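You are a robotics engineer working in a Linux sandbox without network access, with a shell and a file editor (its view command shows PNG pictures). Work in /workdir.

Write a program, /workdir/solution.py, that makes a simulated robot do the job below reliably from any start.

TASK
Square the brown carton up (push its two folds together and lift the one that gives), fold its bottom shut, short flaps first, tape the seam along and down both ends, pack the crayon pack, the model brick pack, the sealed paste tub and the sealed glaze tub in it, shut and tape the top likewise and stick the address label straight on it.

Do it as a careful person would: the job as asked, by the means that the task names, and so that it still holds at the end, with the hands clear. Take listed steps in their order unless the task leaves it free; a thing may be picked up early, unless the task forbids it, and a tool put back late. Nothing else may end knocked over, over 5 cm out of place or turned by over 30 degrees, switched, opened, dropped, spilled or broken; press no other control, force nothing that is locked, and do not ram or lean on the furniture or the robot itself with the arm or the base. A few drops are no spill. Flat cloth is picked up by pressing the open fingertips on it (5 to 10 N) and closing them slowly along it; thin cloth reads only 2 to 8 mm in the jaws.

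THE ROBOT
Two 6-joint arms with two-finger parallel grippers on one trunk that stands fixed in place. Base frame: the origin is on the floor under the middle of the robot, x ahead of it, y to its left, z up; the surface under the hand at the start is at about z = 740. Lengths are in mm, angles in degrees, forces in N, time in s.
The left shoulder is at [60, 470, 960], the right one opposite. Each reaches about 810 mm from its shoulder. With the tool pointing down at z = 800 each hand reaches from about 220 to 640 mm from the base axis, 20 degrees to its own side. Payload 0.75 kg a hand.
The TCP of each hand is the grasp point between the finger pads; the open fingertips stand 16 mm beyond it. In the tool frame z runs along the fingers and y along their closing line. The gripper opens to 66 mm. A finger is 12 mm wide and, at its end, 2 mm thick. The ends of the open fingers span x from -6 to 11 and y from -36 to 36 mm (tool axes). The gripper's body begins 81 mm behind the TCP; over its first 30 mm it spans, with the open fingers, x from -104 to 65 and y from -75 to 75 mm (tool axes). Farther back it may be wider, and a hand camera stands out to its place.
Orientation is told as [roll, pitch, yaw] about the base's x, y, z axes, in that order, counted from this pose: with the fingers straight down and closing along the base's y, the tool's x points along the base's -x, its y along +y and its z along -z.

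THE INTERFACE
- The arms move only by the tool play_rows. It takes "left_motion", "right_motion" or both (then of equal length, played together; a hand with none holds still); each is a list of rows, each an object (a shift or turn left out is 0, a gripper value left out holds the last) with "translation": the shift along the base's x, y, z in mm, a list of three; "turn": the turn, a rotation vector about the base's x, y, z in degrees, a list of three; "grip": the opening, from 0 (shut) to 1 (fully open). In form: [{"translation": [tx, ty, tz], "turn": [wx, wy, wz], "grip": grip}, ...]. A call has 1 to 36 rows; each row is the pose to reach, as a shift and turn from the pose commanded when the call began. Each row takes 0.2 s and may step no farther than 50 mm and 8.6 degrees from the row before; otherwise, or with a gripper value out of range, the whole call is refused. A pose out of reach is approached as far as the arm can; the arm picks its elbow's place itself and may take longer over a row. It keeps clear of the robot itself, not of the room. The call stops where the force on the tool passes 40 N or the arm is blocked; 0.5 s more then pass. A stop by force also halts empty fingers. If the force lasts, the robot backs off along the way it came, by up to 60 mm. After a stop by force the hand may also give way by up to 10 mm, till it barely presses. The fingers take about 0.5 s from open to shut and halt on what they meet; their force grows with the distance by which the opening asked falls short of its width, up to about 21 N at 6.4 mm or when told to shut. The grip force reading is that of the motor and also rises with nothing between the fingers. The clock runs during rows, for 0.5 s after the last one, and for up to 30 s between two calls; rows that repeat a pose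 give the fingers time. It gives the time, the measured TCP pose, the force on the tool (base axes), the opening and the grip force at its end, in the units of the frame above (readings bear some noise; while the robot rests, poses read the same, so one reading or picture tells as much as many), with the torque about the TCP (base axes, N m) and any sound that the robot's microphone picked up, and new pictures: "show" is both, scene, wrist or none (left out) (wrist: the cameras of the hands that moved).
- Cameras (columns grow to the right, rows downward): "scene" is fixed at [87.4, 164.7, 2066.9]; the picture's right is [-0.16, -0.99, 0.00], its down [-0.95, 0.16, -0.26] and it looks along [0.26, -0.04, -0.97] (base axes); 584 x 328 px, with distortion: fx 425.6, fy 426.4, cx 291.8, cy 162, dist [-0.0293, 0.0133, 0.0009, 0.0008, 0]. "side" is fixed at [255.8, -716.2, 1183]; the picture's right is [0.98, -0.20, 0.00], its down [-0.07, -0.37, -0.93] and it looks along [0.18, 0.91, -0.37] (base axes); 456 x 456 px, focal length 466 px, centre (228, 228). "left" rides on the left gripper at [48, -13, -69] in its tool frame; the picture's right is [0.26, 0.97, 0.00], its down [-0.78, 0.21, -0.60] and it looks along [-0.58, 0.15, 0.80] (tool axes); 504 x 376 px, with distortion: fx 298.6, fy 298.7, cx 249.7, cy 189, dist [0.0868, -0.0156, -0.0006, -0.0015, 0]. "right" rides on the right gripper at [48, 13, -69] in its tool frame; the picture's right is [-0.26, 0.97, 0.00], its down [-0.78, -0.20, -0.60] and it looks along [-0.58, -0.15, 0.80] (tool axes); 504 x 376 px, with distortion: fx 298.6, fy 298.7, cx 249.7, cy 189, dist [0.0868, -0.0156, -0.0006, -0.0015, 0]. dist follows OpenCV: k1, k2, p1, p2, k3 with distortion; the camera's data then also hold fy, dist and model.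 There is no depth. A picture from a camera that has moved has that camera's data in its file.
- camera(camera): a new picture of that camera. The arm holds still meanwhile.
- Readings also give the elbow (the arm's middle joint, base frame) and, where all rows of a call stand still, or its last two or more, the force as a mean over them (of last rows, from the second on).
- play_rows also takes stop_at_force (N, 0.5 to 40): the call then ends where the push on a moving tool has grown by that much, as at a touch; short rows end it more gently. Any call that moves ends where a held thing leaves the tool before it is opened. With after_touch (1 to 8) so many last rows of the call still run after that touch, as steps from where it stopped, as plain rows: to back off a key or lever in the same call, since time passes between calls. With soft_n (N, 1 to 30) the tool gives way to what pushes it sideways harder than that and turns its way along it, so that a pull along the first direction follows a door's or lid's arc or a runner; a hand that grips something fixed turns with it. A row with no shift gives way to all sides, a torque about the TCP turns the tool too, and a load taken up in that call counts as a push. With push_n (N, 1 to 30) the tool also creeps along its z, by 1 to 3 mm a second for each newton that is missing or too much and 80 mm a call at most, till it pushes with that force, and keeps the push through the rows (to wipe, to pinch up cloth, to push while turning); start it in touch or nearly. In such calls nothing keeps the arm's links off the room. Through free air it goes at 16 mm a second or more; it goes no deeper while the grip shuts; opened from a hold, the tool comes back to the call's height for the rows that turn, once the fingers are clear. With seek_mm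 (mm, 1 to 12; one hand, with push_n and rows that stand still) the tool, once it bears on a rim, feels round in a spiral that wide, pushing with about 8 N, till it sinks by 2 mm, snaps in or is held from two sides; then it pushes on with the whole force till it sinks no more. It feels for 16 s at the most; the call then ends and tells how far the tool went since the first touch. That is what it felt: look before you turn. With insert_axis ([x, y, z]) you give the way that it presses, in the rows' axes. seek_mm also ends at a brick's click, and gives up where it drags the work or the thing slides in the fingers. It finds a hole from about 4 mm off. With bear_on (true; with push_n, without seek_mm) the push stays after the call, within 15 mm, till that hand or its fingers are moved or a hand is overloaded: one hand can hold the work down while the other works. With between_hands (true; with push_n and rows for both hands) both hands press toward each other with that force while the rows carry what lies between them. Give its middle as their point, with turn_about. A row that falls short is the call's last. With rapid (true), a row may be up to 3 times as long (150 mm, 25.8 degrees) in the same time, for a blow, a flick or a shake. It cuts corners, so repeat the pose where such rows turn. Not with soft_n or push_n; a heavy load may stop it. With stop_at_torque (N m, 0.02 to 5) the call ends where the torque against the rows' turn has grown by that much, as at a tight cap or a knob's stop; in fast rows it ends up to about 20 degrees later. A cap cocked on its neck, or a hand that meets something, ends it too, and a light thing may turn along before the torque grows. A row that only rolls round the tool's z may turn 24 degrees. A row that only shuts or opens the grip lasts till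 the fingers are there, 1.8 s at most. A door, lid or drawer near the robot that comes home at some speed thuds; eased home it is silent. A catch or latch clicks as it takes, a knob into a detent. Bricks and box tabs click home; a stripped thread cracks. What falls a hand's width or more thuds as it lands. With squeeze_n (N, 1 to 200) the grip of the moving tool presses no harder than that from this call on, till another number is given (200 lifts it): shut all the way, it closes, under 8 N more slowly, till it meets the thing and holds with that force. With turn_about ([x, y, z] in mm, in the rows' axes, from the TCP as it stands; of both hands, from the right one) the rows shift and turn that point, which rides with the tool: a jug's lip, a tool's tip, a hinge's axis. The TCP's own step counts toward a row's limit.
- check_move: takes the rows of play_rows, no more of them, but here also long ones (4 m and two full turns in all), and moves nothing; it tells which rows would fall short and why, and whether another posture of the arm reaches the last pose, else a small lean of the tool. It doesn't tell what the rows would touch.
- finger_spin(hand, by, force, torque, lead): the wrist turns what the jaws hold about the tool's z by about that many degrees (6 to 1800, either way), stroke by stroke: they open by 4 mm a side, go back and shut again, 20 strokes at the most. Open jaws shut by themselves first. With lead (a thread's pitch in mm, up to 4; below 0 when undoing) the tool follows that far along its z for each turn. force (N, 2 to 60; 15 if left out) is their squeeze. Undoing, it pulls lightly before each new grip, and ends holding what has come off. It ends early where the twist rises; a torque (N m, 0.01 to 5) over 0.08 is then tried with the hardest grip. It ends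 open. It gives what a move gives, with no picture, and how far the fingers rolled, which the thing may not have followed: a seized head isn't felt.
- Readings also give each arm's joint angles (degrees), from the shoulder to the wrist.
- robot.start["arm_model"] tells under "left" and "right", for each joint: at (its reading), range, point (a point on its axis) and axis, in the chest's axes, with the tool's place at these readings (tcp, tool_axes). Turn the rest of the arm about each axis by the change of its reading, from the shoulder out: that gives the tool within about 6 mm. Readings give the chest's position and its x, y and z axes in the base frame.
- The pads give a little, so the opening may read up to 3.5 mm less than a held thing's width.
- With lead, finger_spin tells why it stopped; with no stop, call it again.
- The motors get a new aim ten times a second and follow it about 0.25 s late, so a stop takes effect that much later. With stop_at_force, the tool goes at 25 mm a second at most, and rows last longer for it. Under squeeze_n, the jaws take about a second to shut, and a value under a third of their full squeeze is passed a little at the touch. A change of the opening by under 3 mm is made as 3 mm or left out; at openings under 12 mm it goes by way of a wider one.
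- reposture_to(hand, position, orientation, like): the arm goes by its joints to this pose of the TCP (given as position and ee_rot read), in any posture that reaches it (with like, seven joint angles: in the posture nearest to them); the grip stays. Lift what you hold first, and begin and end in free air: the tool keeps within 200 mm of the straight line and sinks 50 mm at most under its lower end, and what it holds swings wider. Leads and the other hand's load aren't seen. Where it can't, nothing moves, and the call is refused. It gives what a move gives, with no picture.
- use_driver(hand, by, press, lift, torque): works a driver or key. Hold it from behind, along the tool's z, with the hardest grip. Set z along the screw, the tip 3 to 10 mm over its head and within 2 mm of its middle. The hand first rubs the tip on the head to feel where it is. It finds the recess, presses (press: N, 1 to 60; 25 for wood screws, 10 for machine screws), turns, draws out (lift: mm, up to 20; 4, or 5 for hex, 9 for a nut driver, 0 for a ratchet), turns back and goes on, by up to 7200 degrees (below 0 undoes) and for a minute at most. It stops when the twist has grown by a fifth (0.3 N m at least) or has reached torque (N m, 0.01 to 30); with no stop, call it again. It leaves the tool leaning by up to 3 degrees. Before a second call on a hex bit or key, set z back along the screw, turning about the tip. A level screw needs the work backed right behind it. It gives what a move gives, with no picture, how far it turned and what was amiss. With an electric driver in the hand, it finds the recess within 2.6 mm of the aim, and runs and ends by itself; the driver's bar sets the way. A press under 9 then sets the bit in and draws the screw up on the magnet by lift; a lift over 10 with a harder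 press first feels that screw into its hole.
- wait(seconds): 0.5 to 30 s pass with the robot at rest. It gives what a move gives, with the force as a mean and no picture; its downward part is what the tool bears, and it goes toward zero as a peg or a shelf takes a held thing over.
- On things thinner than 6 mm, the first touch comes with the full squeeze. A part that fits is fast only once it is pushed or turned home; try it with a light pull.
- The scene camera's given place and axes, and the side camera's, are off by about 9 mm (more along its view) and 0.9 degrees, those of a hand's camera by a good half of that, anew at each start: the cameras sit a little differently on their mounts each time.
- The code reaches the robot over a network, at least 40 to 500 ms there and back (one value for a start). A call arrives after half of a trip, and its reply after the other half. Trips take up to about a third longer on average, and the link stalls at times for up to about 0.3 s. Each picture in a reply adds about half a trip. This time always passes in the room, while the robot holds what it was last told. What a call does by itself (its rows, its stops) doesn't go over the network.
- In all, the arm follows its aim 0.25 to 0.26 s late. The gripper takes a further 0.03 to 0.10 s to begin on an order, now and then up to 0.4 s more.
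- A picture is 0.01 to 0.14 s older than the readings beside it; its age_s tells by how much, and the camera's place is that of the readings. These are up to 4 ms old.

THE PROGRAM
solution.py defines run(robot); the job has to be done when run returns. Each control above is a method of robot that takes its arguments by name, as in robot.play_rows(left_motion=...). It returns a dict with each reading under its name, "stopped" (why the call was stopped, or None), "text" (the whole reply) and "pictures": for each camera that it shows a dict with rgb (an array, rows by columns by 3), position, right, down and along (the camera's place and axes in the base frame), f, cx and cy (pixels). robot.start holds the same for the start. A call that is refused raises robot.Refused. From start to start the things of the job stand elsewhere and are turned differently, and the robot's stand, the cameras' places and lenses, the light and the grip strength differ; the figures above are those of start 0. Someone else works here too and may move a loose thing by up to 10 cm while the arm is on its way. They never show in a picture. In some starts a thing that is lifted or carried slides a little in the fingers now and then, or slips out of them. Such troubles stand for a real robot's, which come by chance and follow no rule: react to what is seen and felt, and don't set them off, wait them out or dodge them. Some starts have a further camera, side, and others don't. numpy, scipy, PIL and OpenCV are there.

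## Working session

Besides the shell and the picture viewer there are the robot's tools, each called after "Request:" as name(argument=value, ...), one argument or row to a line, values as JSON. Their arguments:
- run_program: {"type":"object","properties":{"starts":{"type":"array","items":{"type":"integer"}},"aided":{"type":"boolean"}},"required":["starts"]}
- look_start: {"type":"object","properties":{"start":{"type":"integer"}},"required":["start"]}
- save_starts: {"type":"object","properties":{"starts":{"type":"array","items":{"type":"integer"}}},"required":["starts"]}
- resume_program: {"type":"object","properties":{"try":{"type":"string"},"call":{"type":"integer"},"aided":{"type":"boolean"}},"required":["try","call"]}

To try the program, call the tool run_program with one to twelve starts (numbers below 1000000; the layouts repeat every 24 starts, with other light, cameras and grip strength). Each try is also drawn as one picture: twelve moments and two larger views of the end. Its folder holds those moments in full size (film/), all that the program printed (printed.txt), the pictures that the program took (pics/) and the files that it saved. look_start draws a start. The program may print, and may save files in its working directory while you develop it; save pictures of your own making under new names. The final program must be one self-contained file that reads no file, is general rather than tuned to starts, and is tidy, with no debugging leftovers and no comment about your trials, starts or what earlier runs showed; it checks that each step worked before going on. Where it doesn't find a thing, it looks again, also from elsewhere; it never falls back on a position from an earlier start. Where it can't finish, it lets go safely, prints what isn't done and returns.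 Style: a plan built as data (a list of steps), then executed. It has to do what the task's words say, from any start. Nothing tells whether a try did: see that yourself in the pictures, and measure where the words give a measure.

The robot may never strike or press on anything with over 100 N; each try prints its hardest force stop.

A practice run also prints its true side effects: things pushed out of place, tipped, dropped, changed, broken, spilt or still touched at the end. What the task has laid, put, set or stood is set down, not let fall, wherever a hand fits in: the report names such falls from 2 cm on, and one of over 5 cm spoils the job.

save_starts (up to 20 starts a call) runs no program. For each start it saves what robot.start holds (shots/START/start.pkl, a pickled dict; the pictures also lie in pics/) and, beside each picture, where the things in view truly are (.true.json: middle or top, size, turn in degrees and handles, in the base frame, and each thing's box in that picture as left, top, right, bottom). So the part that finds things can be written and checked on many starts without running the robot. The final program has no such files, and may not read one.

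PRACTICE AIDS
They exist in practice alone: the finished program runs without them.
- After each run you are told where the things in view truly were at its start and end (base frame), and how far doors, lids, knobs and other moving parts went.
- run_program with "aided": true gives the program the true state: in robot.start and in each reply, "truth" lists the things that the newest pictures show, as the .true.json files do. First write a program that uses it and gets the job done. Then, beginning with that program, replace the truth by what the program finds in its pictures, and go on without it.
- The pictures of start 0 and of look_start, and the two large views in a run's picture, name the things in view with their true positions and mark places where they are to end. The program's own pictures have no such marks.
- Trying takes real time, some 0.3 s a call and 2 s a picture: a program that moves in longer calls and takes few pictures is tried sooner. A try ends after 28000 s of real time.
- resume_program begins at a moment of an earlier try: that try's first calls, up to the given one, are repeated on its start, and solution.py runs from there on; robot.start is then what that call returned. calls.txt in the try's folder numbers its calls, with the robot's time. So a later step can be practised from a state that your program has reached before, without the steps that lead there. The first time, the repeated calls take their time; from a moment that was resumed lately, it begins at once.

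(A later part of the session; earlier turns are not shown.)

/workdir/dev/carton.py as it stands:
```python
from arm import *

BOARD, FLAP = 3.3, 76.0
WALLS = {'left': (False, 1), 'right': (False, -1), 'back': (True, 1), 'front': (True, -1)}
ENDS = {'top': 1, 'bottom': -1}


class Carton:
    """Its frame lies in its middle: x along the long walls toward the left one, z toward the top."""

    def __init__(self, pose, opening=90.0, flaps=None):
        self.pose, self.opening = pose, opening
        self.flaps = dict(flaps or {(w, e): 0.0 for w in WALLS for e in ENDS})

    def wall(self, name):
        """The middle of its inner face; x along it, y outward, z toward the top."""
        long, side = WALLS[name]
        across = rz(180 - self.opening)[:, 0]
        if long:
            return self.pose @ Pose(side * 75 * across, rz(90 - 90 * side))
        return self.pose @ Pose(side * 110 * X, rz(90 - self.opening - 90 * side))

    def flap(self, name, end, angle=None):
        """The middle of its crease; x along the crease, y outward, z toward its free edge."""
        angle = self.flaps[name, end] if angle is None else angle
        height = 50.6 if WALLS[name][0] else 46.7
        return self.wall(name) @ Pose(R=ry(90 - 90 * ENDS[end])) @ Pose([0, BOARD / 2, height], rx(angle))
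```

```bash
cd /workdir && wc -l src/*.py dev/*.py && ls
```

```text
   355 src/arm.py
   112 src/carton.py
   236 src/eyes.py
   146 src/find.py
   446 src/job.py
   258 src/moves.py
    19 src/plan.py
   243 src/sight.py
    87 src/things.py
    99 src/world.py
    15 dev/an_err.py
    36 dev/an_err2.py
    15 dev/an_fr2.py
    17 dev/an_fric.py
    23 dev/an_pack.py
    52 dev/an_tape.py
    22 dev/an_tape2.py
   290 dev/arm.py
    27 dev/carton.py
     7 dev/crop.py
    12 dev/cv.py
   436 dev/dbg.py
    51 dev/dry.py
    30 dev/exp_cal.py
    61 dev/fit_finger.py
    66 dev/fit_flat.py
   103 dev/harness.py
    29 dev/lay.py
   178 dev/lib0.py
    17 dev/mkcal.py
    13 dev/mont.py
    15 dev/off.py
    26 dev/rect.py
    10 dev/sv.py
    17 dev/top.py
    24 dev/vis0.py
    50 dev/viz.py
    23 dev/why.py
   103 dev/world.py
  3769 total
dev
log.txt
m.png
pics
runs
shots
solution.py
src
start0
tmp
```

```bash
cd /workdir && cat src/arm.py src/carton.py
```

```text
import re

import cv2
import numpy as np
from scipy.optimize import least_squares
from scipy.spatial.transform import Rotation

A = np.array
X, Y, Z = np.eye(3)
DOWN = np.diag([-1.0, 1.0, -1.0])
TABLE = 740.0


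def unit(v):
    v = np.asarray(v, float)
    return v / np.linalg.norm(v)


def rx(a):
    c, s = np.cos(np.radians(a)), np.sin(np.radians(a))
    return A([[1.0, 0, 0], [0, c, -s], [0, s, c]])


def ry(a):
    c, s = np.cos(np.radians(a)), np.sin(np.radians(a))
    return A([[c, 0, s], [0, 1.0, 0], [-s, 0, c]])


def rz(a):
    c, s = np.cos(np.radians(a)), np.sin(np.radians(a))
    return A([[c, -s, 0], [s, c, 0], [0, 0, 1.0]])


def turn(w):
    return cv2.Rodrigues(np.radians(np.asarray(w, float)))[0]


def turn_of(R):
    return np.degrees(Rotation.from_matrix(R).as_rotvec())


def wrap(a, period=360.0):
    return (a + period / 2) % period - period / 2


class Pose:
    """A place (mm) and three axes (the columns of R)."""

    def __init__(self, p=(0, 0, 0), R=None):
        self.p = np.asarray(p, float)
        self.R = np.eye(3) if R is None else R

    def __matmul__(self, other):
        return Pose(self.p + self.R @ other.p, self.R @ other.R)

    def __call__(self, points):
        return self.p + np.asarray(points, float) @ self.R.T

    def __add__(self, shift):
        return Pose(self.p + np.asarray(shift, float), self.R)

    def inv(self):
        return Pose(-self.R.T @ self.p, self.R.T)

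    def toward(self, other, share):
        return Pose(self.p + (other.p - self.p) * share, turn(turn_of(other.R @ self.R.T) * share) @ self.R)

    def apart(self, other):
        return np.linalg.norm(other.p - self.p), np.linalg.norm(turn_of(other.R @ self.R.T))


def axes(z, y):
    """Tool axes with the fingers along z and the closing line as near to y as may be."""
    z = unit(z)
    y = unit(np.asarray(y, float) - z * (z @ y))
    return np.column_stack([np.cross(y, z), y, z])


def tilt(bearing, angle, roll=0):
    """Tool axes with the fingers tipped from straight down toward a bearing."""
    return rz(bearing) @ ry(-angle) @ DOWN @ rz(roll)


def tip_at(place, R, x=2.8, y=0.0):
    """The pose that brings a point at the fingers' ends to this place."""
    return Pose(A(place, float) - R @ A([x, y, 16]), R)


def bearing_of(v):
    return np.degrees(np.arctan2(v[1], v[0]))


class Failed(Exception):
    pass


class Unreachable(Failed):
    pass


class Stopped(Failed):
    pass


LIMITS = A([[-175, 175], [-104, 70], [8, 178], [-175, 175], [-105, 126], [-175, 175]], float)
UPPER, FORE, HAND = np.hypot(60, 300), 300.0, 199.7
GIVE = A([.69, .16, .15, .7, .5, 6.0])
FRICTION, LOAD_FRICTION = A([.1, .2, .33, .22, .22, 0]), A([0, .6, 0, 0, 0, 0])


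class Arm:
    def __init__(self, name):
        self.name = name
        self.side = 1.0 if name == 'right' else -1.0
        self.shoulder = A([60, -470 * self.side, 960.0])
        self.error = np.zeros(11)
        along = unit([-.5765, -.152 * self.side, .8028])
        self.mount = Pose([48.1, 12.8 * self.side, -69.7], axes(along, np.cross(along, [-.2556 * self.side, .9668, 0])))
        self.q = self.goal = self.aim = None
        self.trim, self.drift = np.zeros(6), np.zeros(6)
        self.gap = 66.0
        self.force = np.zeros(3)
        self.take(None)

    def take(self, name, carried=(), load=None, point=(2.8, 0, 16)):
        """What the hand holds: its balls, its mass and the middle of that, and the point that it presses with (tool axes)."""
        self.holds, self.carried, self.load, self.point = name, A(carried, float).reshape(-1, 4), load, A(point, float)

    def chain(self, q):
        g = self.side
        upper = rz(g * q[0]) @ ry(q[1])
        fore = upper @ ry(q[2])
        elbow = self.shoulder + upper @ A([60, 0, 300.0])
        wrist = elbow + fore[:, 2] * FORE
        rolled = fore @ rz(g * q[3])
        R = rolled @ ry(q[4]) @ rz(g * q[5])
        joints = [g * Z, upper[:, 1], upper[:, 1], g * fore[:, 2], rolled[:, 1], g * R[:, 2]]
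        return Pose(wrist + R[:, 2] * HAND, R), elbow, wrist, joints

    def solve(self, pose, near):
        w = pose.p - pose.R[:, 2] * HAND - self.shoulder
        d = np.linalg.norm(w)
        if not 60 < d < UPPER + FORE - .01:
            raise Unreachable(self.name)
        swing = np.degrees(np.arctan2(w[1], w[0]))
        lean = np.degrees(np.arctan2(np.hypot(w[0], w[1]), w[2]))
        lift = lean - np.degrees(np.arccos((UPPER ** 2 + d * d - FORE ** 2) / (2 * UPPER * d)) + np.arctan2(60, 300))
        fore = lean + np.degrees(np.arccos((FORE ** 2 + d * d - UPPER ** 2) / (2 * FORE * d)))
        M = (rz(swing) @ ry(fore)).T @ pose.R
        bend = np.degrees(np.arccos(np.clip(M[2, 2], -1, 1)))
        roll, spin = np.degrees(np.arctan2([M[1, 2], M[2, 1]], [M[0, 2], -M[2, 0]])) * self.side
        both = [A([swing * self.side, lift, fore - lift, wrap(roll + k), s * bend, wrap(spin + k)])
                for s, k in ((1, 0), (-1, 180))]
        return min(both, key=lambda q: np.abs(q - near)[3:].sum())

    def base(self, error):
        R = turn([error[9], error[10], 0])
        return Pose(self.shoulder - R @ self.shoulder + error[6:9], R)

    def fk(self, q, error=None):
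        error = self.error if error is None else error
        return self.base(error) @ self.chain(q + error[:6])[0]

    def ik(self, pose, near=None):
        near = A([0, 0, 0, 0, 60.0, 0]) if near is None else near
        return self.solve(self.base(self.error).inv() @ pose, near + self.error[:6]) - self.error[:6]

    def sag(self, q, force=np.zeros(3)):
        """How far the joints give under the arm's weight, its load and a force that it exerts."""
        tool, elbow, wrist, joints = self.chain(q)
        loads = [(-7.8 * Z, self.shoulder * .35 + elbow * .65, 1), (-7.4 * Z, elbow * .45 + wrist * .55, 2),
                 (-6.9 * Z, tool([-15, 0, -130]), 5), (-force, tool(self.point), 5)]
        if self.load:
            loads.append((-9.81 * self.load[0] * Z, tool(self.load[1]), 5))
        pivots = A([self.shoulder, self.shoulder, elbow, wrist, wrist, wrist])
        torque = sum((np.cross(at - pivots, f) * joints).sum(1) * (np.arange(6) <= last) for f, at, last in loads)
        return GIVE * torque / 1000

    def motor_aim(self, q, force, drift=0.0):
        """What to command so that the joints get to q, drifting that way (-1 to 1) against their friction."""
        sag = self.sag(q, force)
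        return self.chain(q - sag + (FRICTION + LOAD_FRICTION * np.abs(sag)) * drift + self.trim)[0]

    @property
    def pose(self):
        return self.fk(self.q)

    @property
    def target(self):
        return self.fk(self.goal)


def room(q):
    return np.minimum(q - LIMITS[:, 0], LIMITS[:, 1] - q).min()


class Rig:
    def __init__(self, robot):
        self.robot = robot
        self.L, self.R = Arm('left'), Arm('right')
        self.arms = (self.L, self.R)
        self.stopped, self.sounds = None, ''
        self.read(robot.start)
        for arm in self.arms:
            arm.goal = arm.q
            arm.aim = arm.chain(arm.q - arm.sag(arm.q))[0]

    def read(self, reply):
        self.reply = reply
        for arm in self.arms:
            q = np.delete(A(reply[arm.name + '_joint angles'], float), 2)
            R = Rotation.from_euler('xyz', reply[arm.name + '_ee_rot'], degrees=True).as_matrix() @ DOWN
            try:
                fine = arm.solve(Pose(reply[arm.name + '_position'], R), q)
            except Unreachable:
                fine = q
            arm.q = fine if np.abs(fine - q).max() < .4 else q
            arm.gap = reply[arm.name + '_finger_gap']

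    def sync(self, arm, q, force=None):
        """Command a pose outright, so that the shifts which follow start from a known one."""
        force = arm.force if force is None else force
        aim = arm.motor_aim(q, force) if np.abs(q - arm.q).max() < 12 else None
        arm.goal = q if aim else arm.q
        aim = aim or arm.motor_aim(arm.q, force)
        angles = Rotation.from_matrix(aim.R @ DOWN).as_euler('xyz', degrees=True)
        try:
            self.read(self.robot.reposture_to(hand=arm.name, position=aim.p.tolist(), orientation=angles.tolist(), like=np.insert(arm.goal, 2, 0).tolist()))
        except self.robot.Refused:
            if not self.stopped:
                return
        arm.aim = aim

    def rows_for(self, tracks, hold, forces):
        """Each arm's joint angles, force and motor aim, from where it is on, in steps that the robot accepts."""
        count, rows = max(len(t) for t in tracks.values()), {}
        for arm, track in tracks.items():
            track = list(track) + [track[-1]] * (count + hold - len(track))
            given = np.vstack([arm.force, forces.get(arm, arm.force)])
            at = np.arange(1, len(track) + 1) / count
            rows[arm], drift = [(arm.goal, arm.force, arm.aim)], np.zeros(6)
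            for q, force in zip(track, np.column_stack([np.interp(at, (0, 1), f) for f in given.T])):
                drift = np.clip(drift + (q - rows[arm][-1][0]) / .06, -1, 1)
                rows[arm].append((q, force, arm.motor_aim(q, force, drift)))
            arm.drift = np.where(drift == 0, arm.drift, drift)
        for i in range(count + hold, 0, -1):
            parts = int(max(max(A(r[i - 1][2].apart(r[i][2])) / [44, 7.8]) for r in rows.values())) + 1
            for r in rows.values():
                (q0, _, aim0), (q, force, aim) = r[i - 1:i + 1]
                r[i:i] = [(q0 + (q - q0) * k / parts, force, aim0.toward(aim, k / parts)) for k in range(1, parts)]
        return rows

    def send(self, aims, grips=()):
        call = {}
        for arm, poses in aims.items():
            grip = {'grip': float(np.clip(grips[arm] / 66, 0, 1))} if arm in grips else {}
            call[arm.name + '_motion'] = [dict(translation=(aim.p - arm.aim.p).tolist(), turn=turn_of(aim.R @ arm.aim.R.T).tolist(), **grip) for aim in poses]
        self.read(self.robot.play_rows(**call))
        for arm, poses in aims.items():
            arm.aim = poses[-1]
        self.stopped = self.reply['stopped']
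        self.sounds += ''.join(line for line in self.reply['text'].splitlines() if line.startswith('heard'))

    def take_up_friction(self, arm, track):
        """A loaded, stretched arm's friction would read as a blow if it all came within one call."""
        steps = np.diff([arm.goal] + list(track), axis=0)
        if arm.load and arm.goal[2] < 80 and (steps * steps[0] >= 0)[:, 1:3].all() and steps.any():
            self.send({arm: [arm.motor_aim(arm.goal, arm.force, .9 * np.clip(steps.sum(0) / .06, -1, 1))]})

    def play(self, tracks, grips=(), hold=0, forces=None, persist=4):
        """tracks: each arm's joint angles, row by row; forces: what each is to exert by the end."""
        self.sounds = ''
        for arm, track in tracks.items():
            self.take_up_friction(arm, track)
        rows = self.rows_for(tracks, hold, forces or {})
        done, count = 1, len(rows[arm])
        while done < count:
            end = min(count, done + 34)
            for arm in rows:
                end = next((i for i in range(done + 1, end) if arm.aim.apart(rows[arm][i][2])[1] > 165), end)
            aims = {}
            for arm in rows:
                arm.goal, arm.force, last = rows[arm][end - 1]
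                aims[arm] = [row[2] for row in rows[arm][done:end]] + [last, arm.motor_aim(arm.goal, arm.force)]
            self.send(aims, grips)
            if not self.stopped:
                done = end
            elif persist and self.false_alarm(rows):
                row = re.search(r'in row (\d+)', self.stopped)
                done = min(done + int(row[1]) - 1 if row else end, end - 1)
                for arm in rows:
                    arm.goal, arm.force, _ = rows[arm][done - 1]
                self.resume()
                persist -= 1
            else:
                for arm in self.arms if 'measured one' in self.stopped else rows:
                    arm.force, arm.trim = np.zeros(3), np.zeros(6)
                    self.sync(arm, arm.q)
                raise Stopped(self.stopped)

    def resume(self):
        """A stop drops both arms' commands; this takes them up again, the one that presses less first and without its force."""
        for _ in range(3):
            for arm in sorted(self.arms, key=lambda arm: -arm.force[2]):
                self.sync(arm, arm.goal, arm.force * (arm.force[2] < -5))
            if not self.reply['stopped']:
                break

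    def false_alarm(self, arms):
        """A flap that slides along the fingers counts as a thing lost, and a stretched arm's friction reads as a great force."""
        if 'left the tool' in self.stopped:
            return not any(arm.holds and arm.gap < 1 for arm in arms)
        return 'force on the tool' in self.stopped and any(arm.name in self.stopped and arm.q[2] < 85 for arm in arms)

    def tracks(self, paths, speed, spin):
        paths = {arm: list(p) if isinstance(p, (list, tuple)) else [p] for arm, p in paths.items()}
        legs = max(len(p) for p in paths.values())
        paths = {arm: [arm.target] + p + [p[-1]] * (legs - len(p)) for arm, p in paths.items()}
        tracks = {arm: [arm.goal] for arm in paths}
        for i in range(legs):
            n = max(max(d / speed, a / spin) for d, a in (p[i].apart(p[i + 1]) for p in paths.values()))
            n = max(1, int(np.ceil(n * 5)))
            for arm, p in paths.items():
                for k in range(1, n + 1):
                    q = arm.ik(p[i].toward(p[i + 1], k / n), tracks[arm][-1])
                    if room(q) < 0 or np.abs(q - tracks[arm][-1]).max() > 40:
                        raise Unreachable(f'{arm.name} {q.round()}')
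                    tracks[arm].append(q)
        return {arm: t[1:] for arm, t in tracks.items()}

    def move(self, paths, speed=100, spin=25, **options):
        self.play(self.tracks(paths, speed, spin), **options)

    def swing(self, goals, **options):
        """Straight in joint space."""
        n = 1
        for arm, q in goals.items():
            arm.trim = np.zeros(6)
            poses = [arm.fk(arm.goal + (q - arm.goal) * u) for u in np.linspace(0, 1, 11)]
            n = max(n, max(max(d / 30, a / 6) for d, a in (a.apart(b) for a, b in zip(poses, poses[1:]))) * 10)
        n = int(np.ceil(n))
        self.play({arm: [arm.goal + (q - arm.goal) * k / n for k in range(1, n + 1)] for arm, q in goals.items()}, **options)

    def settle(self, *arms, tries=2, within=1.0):
        """Backs each joint off a little and comes up again from the same side, aiming off by what it missed."""
        for _ in range(tries):
            off = [arm for arm in arms if any(A(arm.pose.apart(arm.target)) > [within, .5])]
            if not off:
                break
            for arm in off:
                arm.trim = np.clip(arm.trim + arm.goal - arm.q, -2, 2)
            self.play({arm: [arm.goal - .2 * np.where(arm.drift < 0, -1, 1)] * 2 + [arm.goal] for arm in off}, hold=1)

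    def grip(self, gaps, hold=3, **options):
        self.play({arm: [arm.goal] for arm in gaps}, grips=gaps, hold=hold, **options)
from arm import *

# ---------------------------------------------------------------- the carton

BOARD, FLAP = 3.3, 76.0
LENGTH, WIDTH, HEIGHT = 226.6, 156.6, 104.6
WALLS = {'left': (False, 1), 'right': (False, -1), 'back': (True, 1), 'front': (True, -1)}
LONG, SHORT = ('front', 'back'), ('left', 'right')
ENDS = {'top': 1, 'bottom': -1}
CORNERS = A([(x, y, z) for x in (-.5, .5) for y in (-.5, .5) for z in (-.5, .5)])


def border(points):
    """A face's lines, anticlockwise as seen from outside: start, end and a point within."""
    return np.stack([points, np.roll(points, -1, 0), np.broadcast_to(points.mean(0), points.shape)], 1)


class Block:
    def __init__(self, pose, size):
        self.pose, self.size = pose, A(size, float)

    @property
    def corners(self):
        return self.pose(CORNERS * self.size)

    def rim(self, spacing=12):
        """Points along its edges."""
        corners = self.corners
        edges = [(corners[i], corners[i | bit]) for i in range(8) for bit in (1, 2, 4) if not i & bit]
        return np.vstack([np.linspace(a, b, int(np.linalg.norm(b - a) / spacing) + 2) for a, b in edges])

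    def distance(self, points):
        over = np.abs(self.pose.inv()(points)) - self.size / 2
        return (np.linalg.norm(np.maximum(over, 0), axis=1) + np.minimum(over.max(1), 0)).min(initial=1e3)

    @property
    def borders(self):
        """Those of its two faces across y; each face's low one comes first."""
        return np.vstack([border(self.corners[face]) for face in ([0, 4, 5, 1], [6, 2, 3, 7])])


class Carton:
    """Its frame lies in its middle: x along the long walls toward the left one, z toward the top."""

    def __init__(self, pose, opening=90.0, flaps=None):
        self.pose, self.opening = pose, opening
        self.flaps = dict(flaps or {(w, e): 0.0 for w in WALLS for e in ENDS})

    def at(self, pose):
        return Carton(pose, self.opening, self.flaps)

    def opened(self, opening, anchor):
        """At another opening, with the anchor wall where it is."""
        other = Carton(self.pose, opening, self.flaps)
        return other.at(self.pose + (self.wall(anchor).p - other.wall(anchor).p))

    def turned_over(self):
        """The same carton with its ends, and its long walls, named the other way round."""
        swap = {'top': 'bottom', 'bottom': 'top', 'front': 'back', 'back': 'front'}
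        return Carton(self.pose @ Pose(R=rx(180)), 180 - self.opening, {(swap.get(w, w), swap[e]): a for (w, e), a in self.flaps.items()})

    def set(self, walls, angle):
        self.flaps.update({(wall, 'top'): angle for wall in walls})

    def angles(self, walls):
        return A([self.flaps[wall, 'top'] for wall in walls])

    @property
    def corners(self):
        return np.vstack([block.corners for block in self.blocks().values()])

    @property
    def hull(self):
        corners = self.pose.inv()(self.corners)
        return Block(self.pose @ Pose((corners.max(0) + corners.min(0)) / 2), np.ptp(corners, axis=0))

    def wall(self, name):
        """The middle of its inner face; x along it, y outward, z toward the top."""
        long, side = WALLS[name]
        across = rz(180 - self.opening)[:, 0]
        if long:
            return self.pose @ Pose(side * 75 * across, rz(90 - 90 * side))
        return self.pose @ Pose(side * 110 * X, rz(90 - self.opening - 90 * side))

    def flap(self, name, end, angle=None):
        """The middle of its crease; x along the crease, y outward, z toward its free edge."""
        angle = self.flaps[name, end] if angle is None else angle
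        height = 50.6 if name in LONG else 46.7
        return self.wall(name) @ Pose(R=ry(90 - 90 * ENDS[end])) @ Pose([0, BOARD / 2, height], rx(angle))

    def leaf(self, name, end, angle=None):
        return Block(self.flap(name, end, angle) @ Pose([0, 0, FLAP / 2]), [213.2 if name in LONG else 143.2, BOARD, FLAP])

    def blocks(self):
        found = {}
        for name in WALLS:
            found[name] = Block(self.wall(name) @ Pose([0, BOARD / 2, 0]), [220, BOARD, 101.2] if name in LONG else [150, BOARD, 93.4])
            for end in ENDS:
                found[name, end] = self.leaf(name, end)
        return found

    def shape(self, like=None):
        """Its lines, without those along folds that lie flat in like, and the blocks that may hide them."""
        like, blocks, lines = like or self, self.blocks(), []
        for key, block in blocks.items():
            if key in WALLS:
                plain = [k for k, end in ((0, 'bottom'), (2, 'top')) if abs(like.flaps[key, end]) < 20]
                plain += [1 if key in LONG else 3] if like.opening < 20 else []
            else:
                plain = [0] if abs(like.flaps[key]) < 20 else []
            lines.append(np.delete(block.borders, plain + [4 + (4 - k) % 4 for k in plain], 0))
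        return np.vstack(lines), list(blocks.values())
```

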